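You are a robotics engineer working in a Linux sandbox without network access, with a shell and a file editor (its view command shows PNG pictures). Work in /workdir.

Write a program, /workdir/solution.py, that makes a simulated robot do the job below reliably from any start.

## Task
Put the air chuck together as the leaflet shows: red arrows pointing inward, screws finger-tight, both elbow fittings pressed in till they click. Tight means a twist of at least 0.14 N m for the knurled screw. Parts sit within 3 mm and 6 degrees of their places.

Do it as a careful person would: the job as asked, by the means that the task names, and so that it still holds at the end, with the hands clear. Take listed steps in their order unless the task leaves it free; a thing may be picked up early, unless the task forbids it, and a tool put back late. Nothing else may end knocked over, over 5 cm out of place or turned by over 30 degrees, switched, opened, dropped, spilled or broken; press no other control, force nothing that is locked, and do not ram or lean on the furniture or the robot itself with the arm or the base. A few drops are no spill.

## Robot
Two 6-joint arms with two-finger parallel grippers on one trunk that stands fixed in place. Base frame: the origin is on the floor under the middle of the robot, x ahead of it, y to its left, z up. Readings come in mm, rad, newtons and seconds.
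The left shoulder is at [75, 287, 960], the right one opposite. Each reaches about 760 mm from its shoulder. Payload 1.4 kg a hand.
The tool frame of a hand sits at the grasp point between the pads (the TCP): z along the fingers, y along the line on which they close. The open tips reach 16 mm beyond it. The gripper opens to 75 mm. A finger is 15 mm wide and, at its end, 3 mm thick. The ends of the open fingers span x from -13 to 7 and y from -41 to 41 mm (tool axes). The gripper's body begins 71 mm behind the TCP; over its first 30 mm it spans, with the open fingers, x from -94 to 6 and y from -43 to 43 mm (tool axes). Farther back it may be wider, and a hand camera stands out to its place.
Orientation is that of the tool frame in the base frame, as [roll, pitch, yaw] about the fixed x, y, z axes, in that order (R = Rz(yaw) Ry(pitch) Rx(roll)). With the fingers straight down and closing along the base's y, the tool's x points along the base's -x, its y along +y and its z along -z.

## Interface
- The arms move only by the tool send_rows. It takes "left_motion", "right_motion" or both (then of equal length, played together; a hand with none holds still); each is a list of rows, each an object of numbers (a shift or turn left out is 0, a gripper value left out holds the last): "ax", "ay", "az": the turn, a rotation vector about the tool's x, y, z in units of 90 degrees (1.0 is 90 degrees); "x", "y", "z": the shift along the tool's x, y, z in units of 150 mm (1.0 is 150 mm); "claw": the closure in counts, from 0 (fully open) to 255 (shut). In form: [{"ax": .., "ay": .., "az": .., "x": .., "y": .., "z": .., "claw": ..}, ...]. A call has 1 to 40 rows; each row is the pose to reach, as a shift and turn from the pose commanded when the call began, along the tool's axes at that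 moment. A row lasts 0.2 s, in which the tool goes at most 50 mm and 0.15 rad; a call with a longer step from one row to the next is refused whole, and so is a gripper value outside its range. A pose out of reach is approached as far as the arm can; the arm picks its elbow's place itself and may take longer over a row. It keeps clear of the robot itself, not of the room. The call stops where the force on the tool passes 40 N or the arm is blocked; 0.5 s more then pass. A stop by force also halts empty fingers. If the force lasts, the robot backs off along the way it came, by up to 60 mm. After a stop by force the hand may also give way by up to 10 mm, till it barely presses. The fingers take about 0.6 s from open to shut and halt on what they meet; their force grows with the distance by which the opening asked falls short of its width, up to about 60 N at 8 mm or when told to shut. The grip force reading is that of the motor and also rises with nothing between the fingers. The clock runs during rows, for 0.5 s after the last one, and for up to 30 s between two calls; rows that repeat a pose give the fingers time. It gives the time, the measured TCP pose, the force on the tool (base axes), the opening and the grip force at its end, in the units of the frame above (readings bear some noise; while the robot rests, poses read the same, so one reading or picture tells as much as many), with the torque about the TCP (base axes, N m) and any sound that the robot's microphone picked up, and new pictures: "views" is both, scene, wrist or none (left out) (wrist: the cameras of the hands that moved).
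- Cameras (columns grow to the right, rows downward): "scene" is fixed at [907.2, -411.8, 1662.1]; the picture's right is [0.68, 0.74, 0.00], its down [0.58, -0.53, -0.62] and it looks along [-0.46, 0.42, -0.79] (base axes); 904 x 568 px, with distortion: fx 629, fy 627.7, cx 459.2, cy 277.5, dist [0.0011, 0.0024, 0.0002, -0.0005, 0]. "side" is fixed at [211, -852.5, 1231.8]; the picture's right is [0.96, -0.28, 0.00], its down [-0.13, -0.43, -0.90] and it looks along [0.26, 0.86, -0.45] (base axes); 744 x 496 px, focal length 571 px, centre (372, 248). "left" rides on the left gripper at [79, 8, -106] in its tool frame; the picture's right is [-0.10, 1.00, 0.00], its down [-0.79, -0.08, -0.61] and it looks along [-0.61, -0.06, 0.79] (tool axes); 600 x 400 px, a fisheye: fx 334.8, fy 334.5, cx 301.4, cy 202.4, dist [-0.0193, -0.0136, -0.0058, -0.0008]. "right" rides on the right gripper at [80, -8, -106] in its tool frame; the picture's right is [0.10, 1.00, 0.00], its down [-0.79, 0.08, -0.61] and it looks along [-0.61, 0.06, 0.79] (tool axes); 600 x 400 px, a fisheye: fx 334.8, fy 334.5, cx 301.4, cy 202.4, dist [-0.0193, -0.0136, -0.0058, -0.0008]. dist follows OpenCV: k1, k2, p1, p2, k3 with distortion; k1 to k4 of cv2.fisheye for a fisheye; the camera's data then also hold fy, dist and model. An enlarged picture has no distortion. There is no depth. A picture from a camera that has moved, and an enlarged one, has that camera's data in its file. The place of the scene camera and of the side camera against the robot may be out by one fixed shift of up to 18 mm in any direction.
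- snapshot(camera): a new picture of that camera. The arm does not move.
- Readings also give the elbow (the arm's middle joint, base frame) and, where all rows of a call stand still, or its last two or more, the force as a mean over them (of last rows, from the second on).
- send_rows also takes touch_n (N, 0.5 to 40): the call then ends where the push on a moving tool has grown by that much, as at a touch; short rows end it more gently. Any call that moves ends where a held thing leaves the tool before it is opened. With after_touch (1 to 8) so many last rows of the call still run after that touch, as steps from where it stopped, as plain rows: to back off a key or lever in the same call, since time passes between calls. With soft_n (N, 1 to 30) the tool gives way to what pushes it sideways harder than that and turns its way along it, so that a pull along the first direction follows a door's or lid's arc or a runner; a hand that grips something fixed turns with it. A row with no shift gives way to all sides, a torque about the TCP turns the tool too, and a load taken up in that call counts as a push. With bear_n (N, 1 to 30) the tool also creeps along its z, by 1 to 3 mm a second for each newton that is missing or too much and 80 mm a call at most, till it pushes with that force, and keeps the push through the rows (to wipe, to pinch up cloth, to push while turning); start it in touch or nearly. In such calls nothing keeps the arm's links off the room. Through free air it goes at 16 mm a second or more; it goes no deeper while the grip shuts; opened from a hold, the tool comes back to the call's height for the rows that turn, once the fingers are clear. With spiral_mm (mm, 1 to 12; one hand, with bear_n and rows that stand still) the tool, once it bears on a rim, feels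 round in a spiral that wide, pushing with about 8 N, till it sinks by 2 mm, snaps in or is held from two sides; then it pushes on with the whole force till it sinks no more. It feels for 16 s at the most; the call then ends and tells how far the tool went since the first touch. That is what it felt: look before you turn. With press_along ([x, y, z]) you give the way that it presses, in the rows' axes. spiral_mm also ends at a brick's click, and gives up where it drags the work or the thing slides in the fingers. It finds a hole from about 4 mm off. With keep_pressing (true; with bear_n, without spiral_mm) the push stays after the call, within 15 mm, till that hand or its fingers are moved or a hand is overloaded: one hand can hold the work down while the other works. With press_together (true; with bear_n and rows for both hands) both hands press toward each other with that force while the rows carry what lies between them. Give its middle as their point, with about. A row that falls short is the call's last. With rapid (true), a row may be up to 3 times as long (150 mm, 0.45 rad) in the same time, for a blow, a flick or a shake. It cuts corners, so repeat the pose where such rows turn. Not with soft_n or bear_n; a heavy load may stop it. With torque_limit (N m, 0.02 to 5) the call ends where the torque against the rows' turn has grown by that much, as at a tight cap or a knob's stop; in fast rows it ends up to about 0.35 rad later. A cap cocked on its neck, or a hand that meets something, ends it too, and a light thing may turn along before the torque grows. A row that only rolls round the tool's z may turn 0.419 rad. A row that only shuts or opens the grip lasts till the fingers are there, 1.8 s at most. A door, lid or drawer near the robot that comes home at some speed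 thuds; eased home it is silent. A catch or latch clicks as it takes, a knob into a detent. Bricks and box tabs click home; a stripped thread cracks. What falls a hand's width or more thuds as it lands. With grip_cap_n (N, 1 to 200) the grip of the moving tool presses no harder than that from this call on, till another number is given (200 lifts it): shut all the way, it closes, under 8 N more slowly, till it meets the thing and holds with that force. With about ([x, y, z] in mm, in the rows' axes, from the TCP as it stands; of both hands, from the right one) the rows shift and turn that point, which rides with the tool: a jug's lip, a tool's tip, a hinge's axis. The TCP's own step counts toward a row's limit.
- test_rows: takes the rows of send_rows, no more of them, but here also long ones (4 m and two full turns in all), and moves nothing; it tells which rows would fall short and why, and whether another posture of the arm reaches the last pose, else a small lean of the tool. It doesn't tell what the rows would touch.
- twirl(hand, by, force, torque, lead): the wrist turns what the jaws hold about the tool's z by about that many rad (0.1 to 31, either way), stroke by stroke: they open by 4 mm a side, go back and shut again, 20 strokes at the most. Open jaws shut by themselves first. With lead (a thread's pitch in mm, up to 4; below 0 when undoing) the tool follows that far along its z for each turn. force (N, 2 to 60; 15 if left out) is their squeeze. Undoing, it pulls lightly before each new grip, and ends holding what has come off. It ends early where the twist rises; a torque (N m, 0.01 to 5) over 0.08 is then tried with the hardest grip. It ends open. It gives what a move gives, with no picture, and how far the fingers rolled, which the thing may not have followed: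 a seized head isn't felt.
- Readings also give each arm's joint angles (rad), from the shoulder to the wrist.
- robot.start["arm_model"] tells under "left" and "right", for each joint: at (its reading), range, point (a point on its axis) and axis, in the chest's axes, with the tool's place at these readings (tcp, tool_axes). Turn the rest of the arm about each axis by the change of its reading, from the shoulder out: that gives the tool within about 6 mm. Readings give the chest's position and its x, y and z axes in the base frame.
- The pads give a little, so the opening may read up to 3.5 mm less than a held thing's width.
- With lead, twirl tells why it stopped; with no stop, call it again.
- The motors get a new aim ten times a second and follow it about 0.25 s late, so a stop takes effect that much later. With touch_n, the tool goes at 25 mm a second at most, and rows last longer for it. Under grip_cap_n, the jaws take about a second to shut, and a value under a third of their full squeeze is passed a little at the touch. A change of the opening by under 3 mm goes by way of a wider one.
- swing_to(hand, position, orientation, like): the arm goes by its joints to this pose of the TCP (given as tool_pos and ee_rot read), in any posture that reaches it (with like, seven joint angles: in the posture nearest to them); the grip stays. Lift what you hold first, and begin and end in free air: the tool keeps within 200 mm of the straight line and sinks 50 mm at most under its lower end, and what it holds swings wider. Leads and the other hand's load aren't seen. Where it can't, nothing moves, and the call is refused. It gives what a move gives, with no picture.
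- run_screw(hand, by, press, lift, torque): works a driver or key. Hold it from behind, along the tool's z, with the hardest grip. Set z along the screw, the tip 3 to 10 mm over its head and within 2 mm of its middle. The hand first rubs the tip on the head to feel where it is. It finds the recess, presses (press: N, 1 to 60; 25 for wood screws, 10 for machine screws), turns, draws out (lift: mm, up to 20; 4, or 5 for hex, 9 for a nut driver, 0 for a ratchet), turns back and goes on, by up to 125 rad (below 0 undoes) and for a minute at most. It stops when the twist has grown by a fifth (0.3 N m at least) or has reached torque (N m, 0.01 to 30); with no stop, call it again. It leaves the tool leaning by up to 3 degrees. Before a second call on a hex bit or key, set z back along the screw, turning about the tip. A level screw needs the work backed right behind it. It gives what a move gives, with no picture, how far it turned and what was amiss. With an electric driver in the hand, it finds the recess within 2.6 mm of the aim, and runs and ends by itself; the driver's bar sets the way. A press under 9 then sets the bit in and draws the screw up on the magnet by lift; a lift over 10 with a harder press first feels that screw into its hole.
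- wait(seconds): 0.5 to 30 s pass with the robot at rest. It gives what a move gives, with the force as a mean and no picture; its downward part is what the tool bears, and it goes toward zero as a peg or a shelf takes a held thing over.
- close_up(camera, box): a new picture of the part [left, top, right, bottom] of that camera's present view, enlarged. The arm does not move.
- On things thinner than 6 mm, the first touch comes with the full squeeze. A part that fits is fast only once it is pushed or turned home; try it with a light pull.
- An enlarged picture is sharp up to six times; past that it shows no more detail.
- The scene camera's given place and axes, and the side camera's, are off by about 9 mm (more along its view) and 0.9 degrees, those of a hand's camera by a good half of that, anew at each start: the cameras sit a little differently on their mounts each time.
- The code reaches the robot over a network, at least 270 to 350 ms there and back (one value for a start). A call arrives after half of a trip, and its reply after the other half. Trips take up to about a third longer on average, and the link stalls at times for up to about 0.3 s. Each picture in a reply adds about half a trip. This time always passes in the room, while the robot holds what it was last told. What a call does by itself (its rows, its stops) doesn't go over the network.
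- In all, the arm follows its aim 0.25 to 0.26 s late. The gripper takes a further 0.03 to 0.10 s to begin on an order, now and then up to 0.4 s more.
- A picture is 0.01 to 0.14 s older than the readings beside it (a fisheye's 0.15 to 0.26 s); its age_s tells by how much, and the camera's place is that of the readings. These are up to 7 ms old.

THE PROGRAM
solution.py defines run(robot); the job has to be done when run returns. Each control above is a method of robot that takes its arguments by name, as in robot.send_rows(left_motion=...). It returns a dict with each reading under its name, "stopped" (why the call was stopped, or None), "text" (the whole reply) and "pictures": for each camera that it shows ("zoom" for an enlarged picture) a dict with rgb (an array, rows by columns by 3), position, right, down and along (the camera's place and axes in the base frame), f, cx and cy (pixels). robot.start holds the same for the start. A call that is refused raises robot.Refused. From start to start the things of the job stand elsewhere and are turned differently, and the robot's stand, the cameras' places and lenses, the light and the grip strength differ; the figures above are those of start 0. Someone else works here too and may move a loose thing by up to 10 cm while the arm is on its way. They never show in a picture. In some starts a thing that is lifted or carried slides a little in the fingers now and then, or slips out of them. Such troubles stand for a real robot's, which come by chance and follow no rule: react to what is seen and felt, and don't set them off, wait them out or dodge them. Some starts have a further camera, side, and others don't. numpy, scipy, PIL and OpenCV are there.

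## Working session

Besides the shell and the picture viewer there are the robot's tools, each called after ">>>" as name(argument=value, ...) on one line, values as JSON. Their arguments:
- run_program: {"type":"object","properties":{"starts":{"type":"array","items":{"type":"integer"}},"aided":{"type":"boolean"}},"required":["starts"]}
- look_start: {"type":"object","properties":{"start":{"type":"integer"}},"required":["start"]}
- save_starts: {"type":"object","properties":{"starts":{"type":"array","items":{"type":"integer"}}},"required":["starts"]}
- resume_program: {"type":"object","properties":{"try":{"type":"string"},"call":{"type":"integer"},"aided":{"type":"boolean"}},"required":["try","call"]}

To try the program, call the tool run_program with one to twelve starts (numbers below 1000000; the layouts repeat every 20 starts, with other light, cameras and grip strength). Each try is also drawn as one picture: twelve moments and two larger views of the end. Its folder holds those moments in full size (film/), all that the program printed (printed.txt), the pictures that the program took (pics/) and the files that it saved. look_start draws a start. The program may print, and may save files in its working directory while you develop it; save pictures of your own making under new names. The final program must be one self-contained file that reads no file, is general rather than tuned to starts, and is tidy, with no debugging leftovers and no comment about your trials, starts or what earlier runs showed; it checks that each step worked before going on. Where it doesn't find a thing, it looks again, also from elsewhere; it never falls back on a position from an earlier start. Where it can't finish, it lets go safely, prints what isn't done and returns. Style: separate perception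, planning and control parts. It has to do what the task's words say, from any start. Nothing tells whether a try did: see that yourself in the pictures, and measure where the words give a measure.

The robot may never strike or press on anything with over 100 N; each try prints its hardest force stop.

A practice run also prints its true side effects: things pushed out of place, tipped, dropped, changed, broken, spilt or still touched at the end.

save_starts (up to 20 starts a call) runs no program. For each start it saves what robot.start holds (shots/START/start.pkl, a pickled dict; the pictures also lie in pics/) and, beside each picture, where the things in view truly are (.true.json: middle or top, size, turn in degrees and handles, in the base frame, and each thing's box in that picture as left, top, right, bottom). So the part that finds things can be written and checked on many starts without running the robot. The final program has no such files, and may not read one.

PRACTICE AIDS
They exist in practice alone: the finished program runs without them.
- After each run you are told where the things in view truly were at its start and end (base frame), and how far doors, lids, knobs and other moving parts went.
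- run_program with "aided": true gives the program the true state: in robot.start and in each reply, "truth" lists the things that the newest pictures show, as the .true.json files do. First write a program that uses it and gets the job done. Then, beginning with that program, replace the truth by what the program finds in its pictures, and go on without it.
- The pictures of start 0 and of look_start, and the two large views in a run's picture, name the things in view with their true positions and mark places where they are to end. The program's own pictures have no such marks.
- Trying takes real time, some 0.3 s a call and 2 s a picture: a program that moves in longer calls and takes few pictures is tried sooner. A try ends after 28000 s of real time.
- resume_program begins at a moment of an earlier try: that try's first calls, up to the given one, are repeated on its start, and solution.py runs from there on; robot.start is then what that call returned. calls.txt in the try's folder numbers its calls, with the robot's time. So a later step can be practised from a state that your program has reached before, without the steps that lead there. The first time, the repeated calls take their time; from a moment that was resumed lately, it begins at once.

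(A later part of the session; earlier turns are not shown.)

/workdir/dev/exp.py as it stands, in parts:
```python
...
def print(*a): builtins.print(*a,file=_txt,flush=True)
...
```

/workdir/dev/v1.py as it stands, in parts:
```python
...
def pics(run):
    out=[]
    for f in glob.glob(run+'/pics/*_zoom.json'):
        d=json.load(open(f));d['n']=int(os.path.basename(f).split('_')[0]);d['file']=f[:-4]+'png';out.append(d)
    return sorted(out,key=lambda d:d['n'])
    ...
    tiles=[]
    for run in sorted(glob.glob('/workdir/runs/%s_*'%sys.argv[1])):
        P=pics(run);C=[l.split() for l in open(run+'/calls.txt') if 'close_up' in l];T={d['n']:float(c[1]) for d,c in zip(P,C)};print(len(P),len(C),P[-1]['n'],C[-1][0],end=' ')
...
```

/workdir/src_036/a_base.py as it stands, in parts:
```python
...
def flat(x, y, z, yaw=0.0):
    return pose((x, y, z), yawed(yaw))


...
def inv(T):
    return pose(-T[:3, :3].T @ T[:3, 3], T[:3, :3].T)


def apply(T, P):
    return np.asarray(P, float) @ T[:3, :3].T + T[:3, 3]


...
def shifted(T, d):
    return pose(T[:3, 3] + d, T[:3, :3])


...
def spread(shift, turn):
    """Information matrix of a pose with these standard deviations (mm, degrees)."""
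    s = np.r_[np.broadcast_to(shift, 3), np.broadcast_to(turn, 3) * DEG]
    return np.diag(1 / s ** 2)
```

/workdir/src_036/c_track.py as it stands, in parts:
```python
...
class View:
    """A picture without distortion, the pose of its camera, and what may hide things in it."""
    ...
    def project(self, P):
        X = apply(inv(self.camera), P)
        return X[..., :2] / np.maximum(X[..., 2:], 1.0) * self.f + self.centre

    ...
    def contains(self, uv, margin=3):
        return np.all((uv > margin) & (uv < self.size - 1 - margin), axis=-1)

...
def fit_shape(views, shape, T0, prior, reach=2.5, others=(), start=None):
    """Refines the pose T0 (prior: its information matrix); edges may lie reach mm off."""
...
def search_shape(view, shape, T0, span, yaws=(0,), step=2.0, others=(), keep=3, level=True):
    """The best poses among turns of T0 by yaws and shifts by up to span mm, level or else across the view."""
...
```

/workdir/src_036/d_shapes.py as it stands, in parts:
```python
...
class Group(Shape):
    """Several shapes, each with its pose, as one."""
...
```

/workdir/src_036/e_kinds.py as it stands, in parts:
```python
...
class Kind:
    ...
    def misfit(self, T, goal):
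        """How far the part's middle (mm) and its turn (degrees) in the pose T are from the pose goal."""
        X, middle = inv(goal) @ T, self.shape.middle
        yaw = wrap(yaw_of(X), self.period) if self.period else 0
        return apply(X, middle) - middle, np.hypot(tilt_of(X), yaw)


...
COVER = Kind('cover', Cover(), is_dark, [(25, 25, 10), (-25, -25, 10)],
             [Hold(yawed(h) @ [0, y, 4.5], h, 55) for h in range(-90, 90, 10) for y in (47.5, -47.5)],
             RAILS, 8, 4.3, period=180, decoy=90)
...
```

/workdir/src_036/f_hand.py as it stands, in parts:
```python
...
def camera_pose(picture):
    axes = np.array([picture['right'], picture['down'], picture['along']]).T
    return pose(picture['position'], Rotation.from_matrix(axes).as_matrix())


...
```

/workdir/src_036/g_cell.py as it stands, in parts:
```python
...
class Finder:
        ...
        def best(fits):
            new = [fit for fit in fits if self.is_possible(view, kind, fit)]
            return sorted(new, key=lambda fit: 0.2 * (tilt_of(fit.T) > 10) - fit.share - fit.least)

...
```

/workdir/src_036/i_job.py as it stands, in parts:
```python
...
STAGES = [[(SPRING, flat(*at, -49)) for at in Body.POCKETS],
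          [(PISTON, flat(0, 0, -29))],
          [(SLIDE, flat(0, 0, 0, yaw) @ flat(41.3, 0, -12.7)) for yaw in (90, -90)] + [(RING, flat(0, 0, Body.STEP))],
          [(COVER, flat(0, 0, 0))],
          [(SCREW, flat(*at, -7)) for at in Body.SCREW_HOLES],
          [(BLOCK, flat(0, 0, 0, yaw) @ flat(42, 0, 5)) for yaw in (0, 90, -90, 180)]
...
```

View /workdir/dev/t.png

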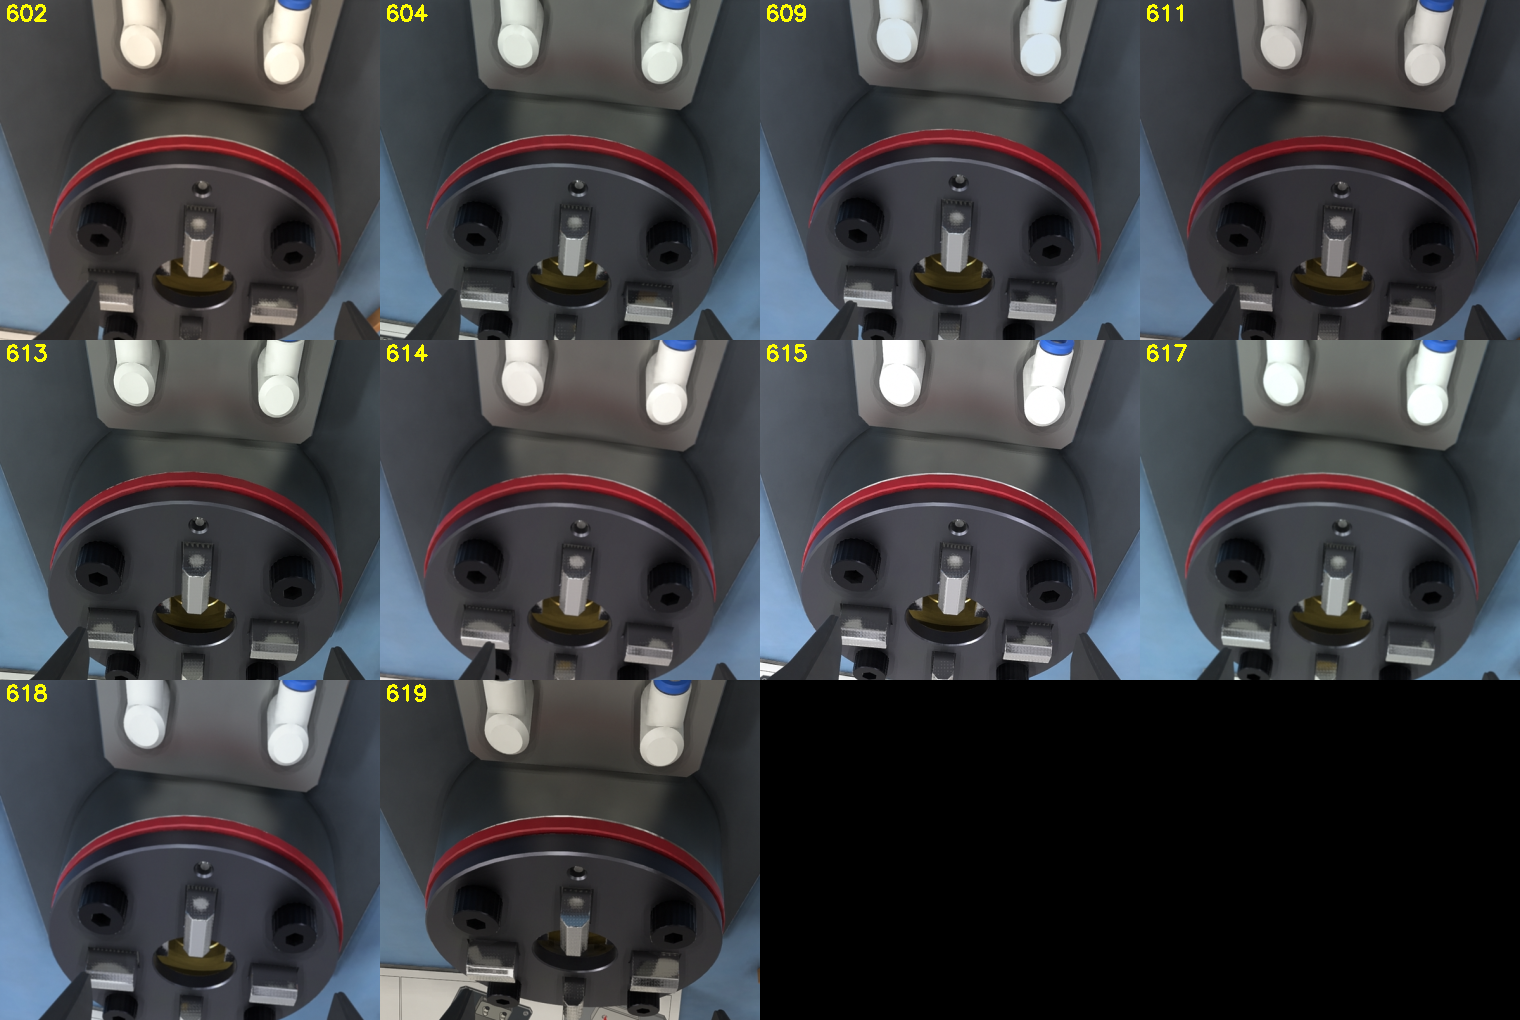

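```bash
cd /workdir; sed -n '/^class View/,/^def /p' src/c_track.py | head -50; cat > dev/v2.py <<'EOF'
import sys,cv2,numpy as np
from v1 import pics
tiles=[]
for a in sys.argv[2:]:
    run,ns=a.split(':');P=pics('/workdir/runs/'+run);N=[d['n'] for d in P]
    for n in ns.split(','):
        n,k=(n.split('/')+['0'])[:2];d=P[int(np.searchsorted(N,int(n)))+int(k)]
        im=cv2.imread(d['file']);s=300/max(im.shape[:2]);im=cv2.resize(im,None,fx=s,fy=s,interpolation=cv2.INTER_AREA)
        t=np.zeros((300,300,3),np.uint8);t[:im.shape[0],:im.shape[1]]=im;cv2.putText(t,'%s:%d'%(run[-3:],d['n']),(5,20),0,.6,(0,255,255),2);tiles.append(t)
c=int(sys.argv[1])
while len(tiles)%c:tiles.append(tiles[0]*0)
cv2.imwrite('/workdir/dev/t.png',np.vstack([np.hstack(tiles[i:i+c]) for i in range(0,len(tiles),c)]))
EOF
cd dev; rm t.png; python v2.py 5 036_start604:258/-1,258,258/1 036_start609:160/-1,160,160/1,247/-1,247,247/1 036_start611:103/-1,103,103/1 036_start615:122/-1,122,126,126/1,221/-2,221/-1,221,221/1; ls -la t.png
```

```text
class View:
    """A picture without distortion, the pose of its camera, and what may hide things in it."""

    def __init__(self, picture, camera, blockers=()):
        self.rgb = np.ascontiguousarray(picture['rgb'])
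        self.f = float(picture['f'])
        self.centre = np.array([picture['cx'], picture['cy']], float) - 0.5
        self.size = np.array(self.rgb.shape[1::-1])
        self.camera = camera
        self.blockers = list(blockers)
        self.kept = {}

    def project(self, P):
        X = apply(inv(self.camera), P)
        return X[..., :2] / np.maximum(X[..., 2:], 1.0) * self.f + self.centre

    def ray(self, uv):
        xy = (np.asarray(uv, float) - self.centre) / self.f
        return np.concatenate([xy, np.ones_like(xy[..., :1])], -1) @ self.camera[:3, :3].T

    def contains(self, uv, margin=3):
        return np.all((uv > margin) & (uv < self.size - 1 - margin), axis=-1)

    def scale(self, point):
        """Pixels per mm at a point."""
        return self.f / norm(self.camera[:3, 3] - point)

    def slopes(self, cue, blur):
        """Gradients of a colour cue along columns and along rows."""
        if (cue, blur) not in self.kept:
            soft = cv2.GaussianBlur(cue(self.rgb.astype(np.float32)), (0, 0), blur)
            self.kept[cue, blur] = [np.atleast_3d(cv2.Sobel(soft, cv2.CV_32F, *o) / 8) for o in ((1, 0), (0, 1))]
        return self.kept[cue, blur]

    def edge_maps(self, cue, slack):
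        """For eight directions: how much of an edge there is within slack pixels."""
        if (cue, slack, 'maps') not in self.kept:
            gx, gy = self.slopes(cue, 1.4 if slack > 1 else 0.7)
            maps = []
            for k in range(8):
                c, s = np.float32(np.cos(k * np.pi / 8)), np.float32(np.sin(k * np.pi / 8))
                a, b = np.sum((gx * c + gy * s) ** 2, axis=2), np.sum((gy * c - gx * s) ** 2, axis=2)
                m = a / (a + (4 if slack > 1 else 12)) * np.exp(-b / (0.3 * a + 0.05))
                m = cv2.GaussianBlur(cv2.dilate(m, np.ones((2 * slack + 1,) * 2)), (0, 0), 0.8 * slack + 0.6)
                maps.append(np.pad((m - 0.7 * cv2.blur(m, (8 * slack + 19,) * 2))[1:-1, 1:-1], 1))
            self.kept[cue, slack, 'maps'] = np.array(maps)
        return self.kept[cue, slack, 'maps']


def sample(image, uv):
-rw-r--r-- 1 agent agent 2023493 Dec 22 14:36 t.png
```

View /workdir/dev/t.png

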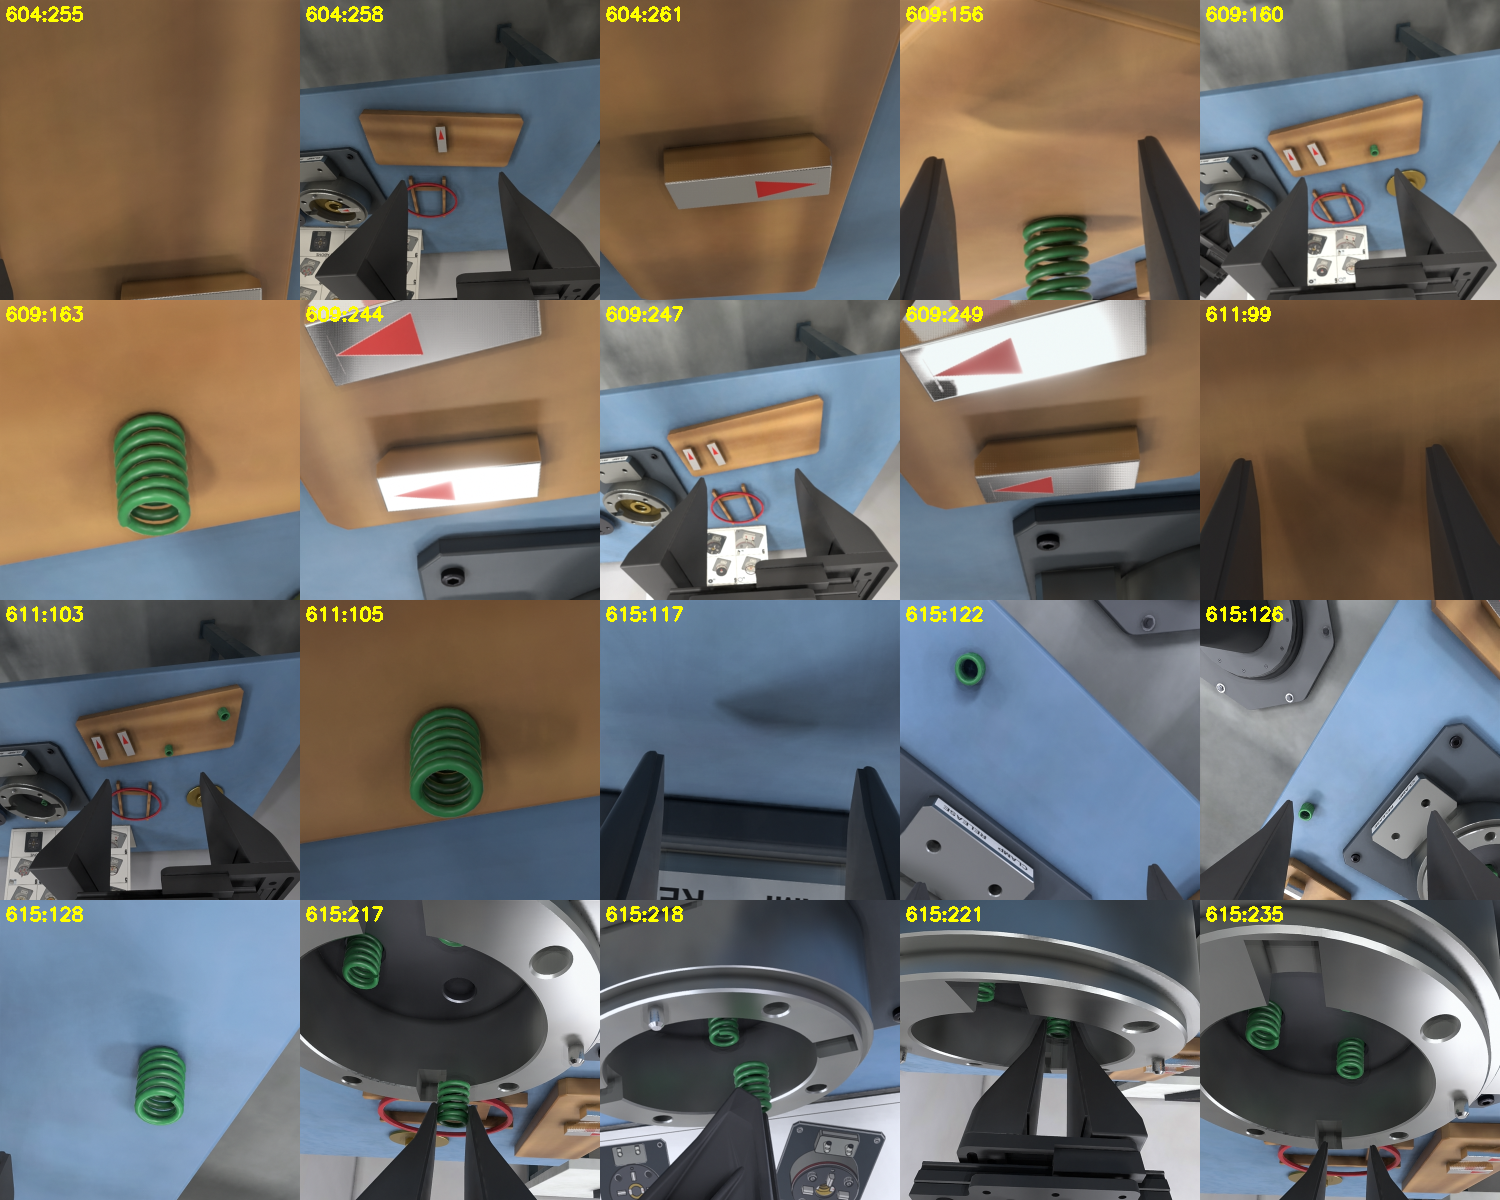

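```bash
cd /workdir/dev; cat > v3.py <<'EOF'
"""Measures both elbows in the last pictures of a final try."""
import sys,glob,cv2,numpy as np
from v1 import pics,S
np.set_printoptions(precision=1,suppress=True)
body=S.flat(565,0,802)
chuck=S.Group([(S.BODY,np.eye(4)),(S.COVER.shape,np.eye(4))])
seats=[(k,body@T) for st in S.STAGES[4:] for k,T in st]
solids=[(k.shape,T) for k,T in seats]
def locate(d):
    d=dict(d,rgb=cv2.imread(d['file'])[...,::-1]);v=S.View(d,S.camera_pose(d));best=None
    for z in (0,-15,15,-30,30):
        for T in S.search_shape(v,chuck,S.shifted(body,S.UP*z),50,(-6,-3,0,3,6),3,keep=3):
            f=S.fit_shape(v,chuck,T,S.spread(15,4),6,[(s,T@S.inv(body)@X) for s,X in solids])
            f=S.fit_shape(v,chuck,f.T,S.spread(15,4),3,[(s,f.T@S.inv(body)@X) for s,X in solids])
            if best is None or f.share>best.share:best=f
        if best.share>.68:break
    v.camera=body@S.inv(best.T)@v.camera
    return v,best.share
for run in sorted(glob.glob('/workdir/runs/%s_*'%sys.argv[1])):
    P=pics(run);V=[]
    for d in P[-8:]:
        v,s=locate(d)
        if s>.6:V.append(v)
    out=[]
    for k,T in seats[-2:]:
        W=[v for v in V if v.contains(v.project(S.apply(T,k.points))).mean()>.8]
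        others=[(S.BODY,body),(S.COVER.shape,body)]+[x for x in solids if x[1] is not T]
        if not W:out.append('none');continue
        f=max((S.fit_shape(W,k.shape,S.shifted(T,S.UP*z),S.spread(3,4),2.5,others) for z in (0,2.5,5,7.5)),key=lambda f:f.share)
        off,turn=k.misfit(f.T,T);out.append('%dv %.2f %s %.1fdeg'%(len(W),f.share,off,turn))
    print(run[-3:],*out,sep=' | ',flush=True)
EOF
time timeout 560 python v3.py 036
```

```text
602 | 1v 0.83 [-0.2  0.8  0.1] 1.4deg | 1v 0.83 [-0.2  0.9 -0.2] 1.7deg
604 | 1v 0.89 [-0.8  1.6  0. ] 1.5deg | none
609 | 1v 0.89 [-0.2  1.5 -0.4] 1.2deg | none
611 | 1v 0.88 [-0.6  1.9 -0.6] 0.9deg | none
613 | 1v 0.93 [-0.6  1.8 -0.5] 1.1deg | none
614 | 1v 0.91 [-0.8  1.9 -0.6] 1.4deg | none
615 | 1v 0.88 [-0.9  2.5  0.1] 0.8deg | none
617 | 1v 0.91 [-0.8  2.1 -0.4] 1.6deg | none
618 | 1v 0.90 [-0.7  1.5 -0.4] 1.2deg | none
619 | 1v 0.93 [-0.7  1.8 -0.5] 1.0deg | none
real	1m54.712s
user	1m54.112s
sys	0m0.488s
```

```bash
cd /workdir/dev; sed -i 's/mean()>.8\]/mean()>.45]/; s/P\[-8:\]/P[-3:]/' v3.py; timeout 400 python v3.py 036; rm t.png; python v2.py 5 036_start614:1023/-3,1023/-2,1023/-1,1023,1023/1 036_start615:1010/-3,1010/-2,1010/-1,1010,1010/1 036_start611:1137/-2,1137/-1,1137,1137/1,1137/2 036_start615:122/-5,122/-4,122/-3,122/-2,122/-1; ls -la t.png
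```

```text
602 | 2v 0.83 [-0.2  0.3  0.3] 0.7deg | 2v 0.86 [-0.1  0.5  0.2] 1.5deg
604 | 2v 0.89 [-0.2  0.3  0.5] 0.3deg | 2v 0.93 [-0.1  0.4  0. ] 0.9deg
609 | 2v 0.85 [0.1 0.3 0.2] 0.5deg | 2v 0.86 [0.1 0.4 0.2] 0.6deg
611 | 3v 0.84 [-0.   0.3  0.1] 0.4deg | 2v 0.87 [-0.   0.3  0.1] 0.6deg
613 | 2v 0.90 [-0.   0.2  0.1] 0.5deg | 2v 0.95 [0.1 0.2 0.2] 1.1deg
614 | 2v 0.88 [-0.2  0.4  0. ] 0.5deg | 2v 0.91 [-0.3  0.5 -0. ] 0.8deg
615 | 2v 0.81 [-0.1  0.4  0.9] 0.3deg | 2v 0.82 [-0.3  0.3  0. ] 0.9deg
617 | 2v 0.82 [-0.   0.1  0.4] 1.0deg | 1v 0.88 [-0.7  0.   1.1] 1.2deg
618 | 2v 0.85 [-0.2  0.2  0. ] 0.7deg | 2v 0.89 [0.1 0.2 0.2] 1.6deg
619 | 2v 0.90 [-0.1  0.3  0.1] 0.3deg | 2v 0.91 [-0.   0.6  0.1] 1.1deg
-rw-r--r-- 1 agent agent 2078782 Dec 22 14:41 t.png
```

View /workdir/dev/t.png

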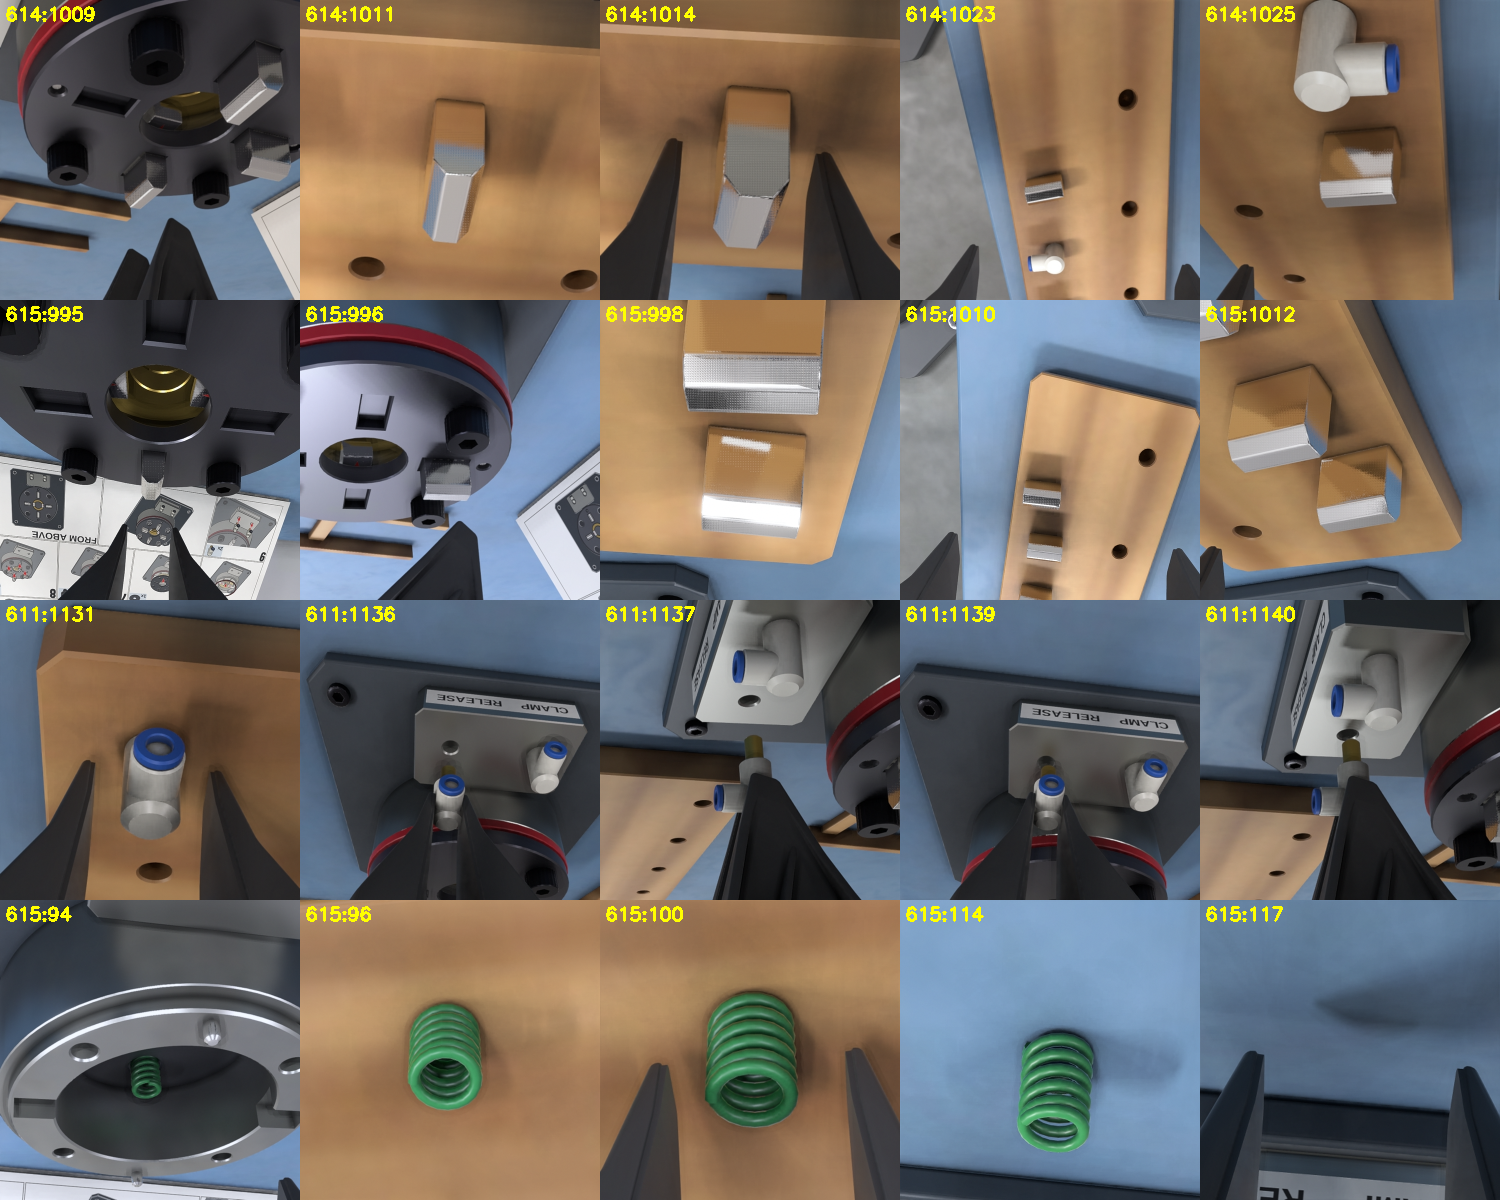

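```bash
cd /workdir; awk '$2>2600 && $2<2650' runs/036_start614/calls.txt | tr '\n' ';'; echo; awk '$2>2515 && $2<2560' runs/036_start615/calls.txt | tr '\n' ';'; echo; cmp solution.py final_036.py && echo same
```

```text
934 2600.1 s send_rows;935 2602.7 s send_rows;936 2603.1 s close_up;937 2603.7 s close_up;938 2609.7 s send_rows;939 2610.1 s close_up;940 2613.3 s send_rows;941 2615.8 s send_rows;942 2616.2 s close_up;943 2618.2 s send_rows;944 2621.1 s send_rows;945 2622.2 s swing_to;946 2623.6 s send_rows;947 2626.5 s send_rows;948 2627.7 s swing_to;949 2632.6 s send_rows;950 2638.9 s send_rows;951 2639.2 s close_up;
925 2515.2 s close_up;926 2515.8 s close_up;927 2522.4 s send_rows;928 2522.8 s close_up;929 2526.0 s send_rows;930 2528.7 s send_rows;931 2530.2 s send_rows;932 2532.8 s send_rows;933 2534.1 s send_rows;934 2535.1 s swing_to;935 2536.6 s send_rows;936 2539.4 s send_rows;937 2540.6 s swing_to;938 2545.8 s send_rows;939 2554.2 s send_rows;940 2554.6 s close_up;
same
```

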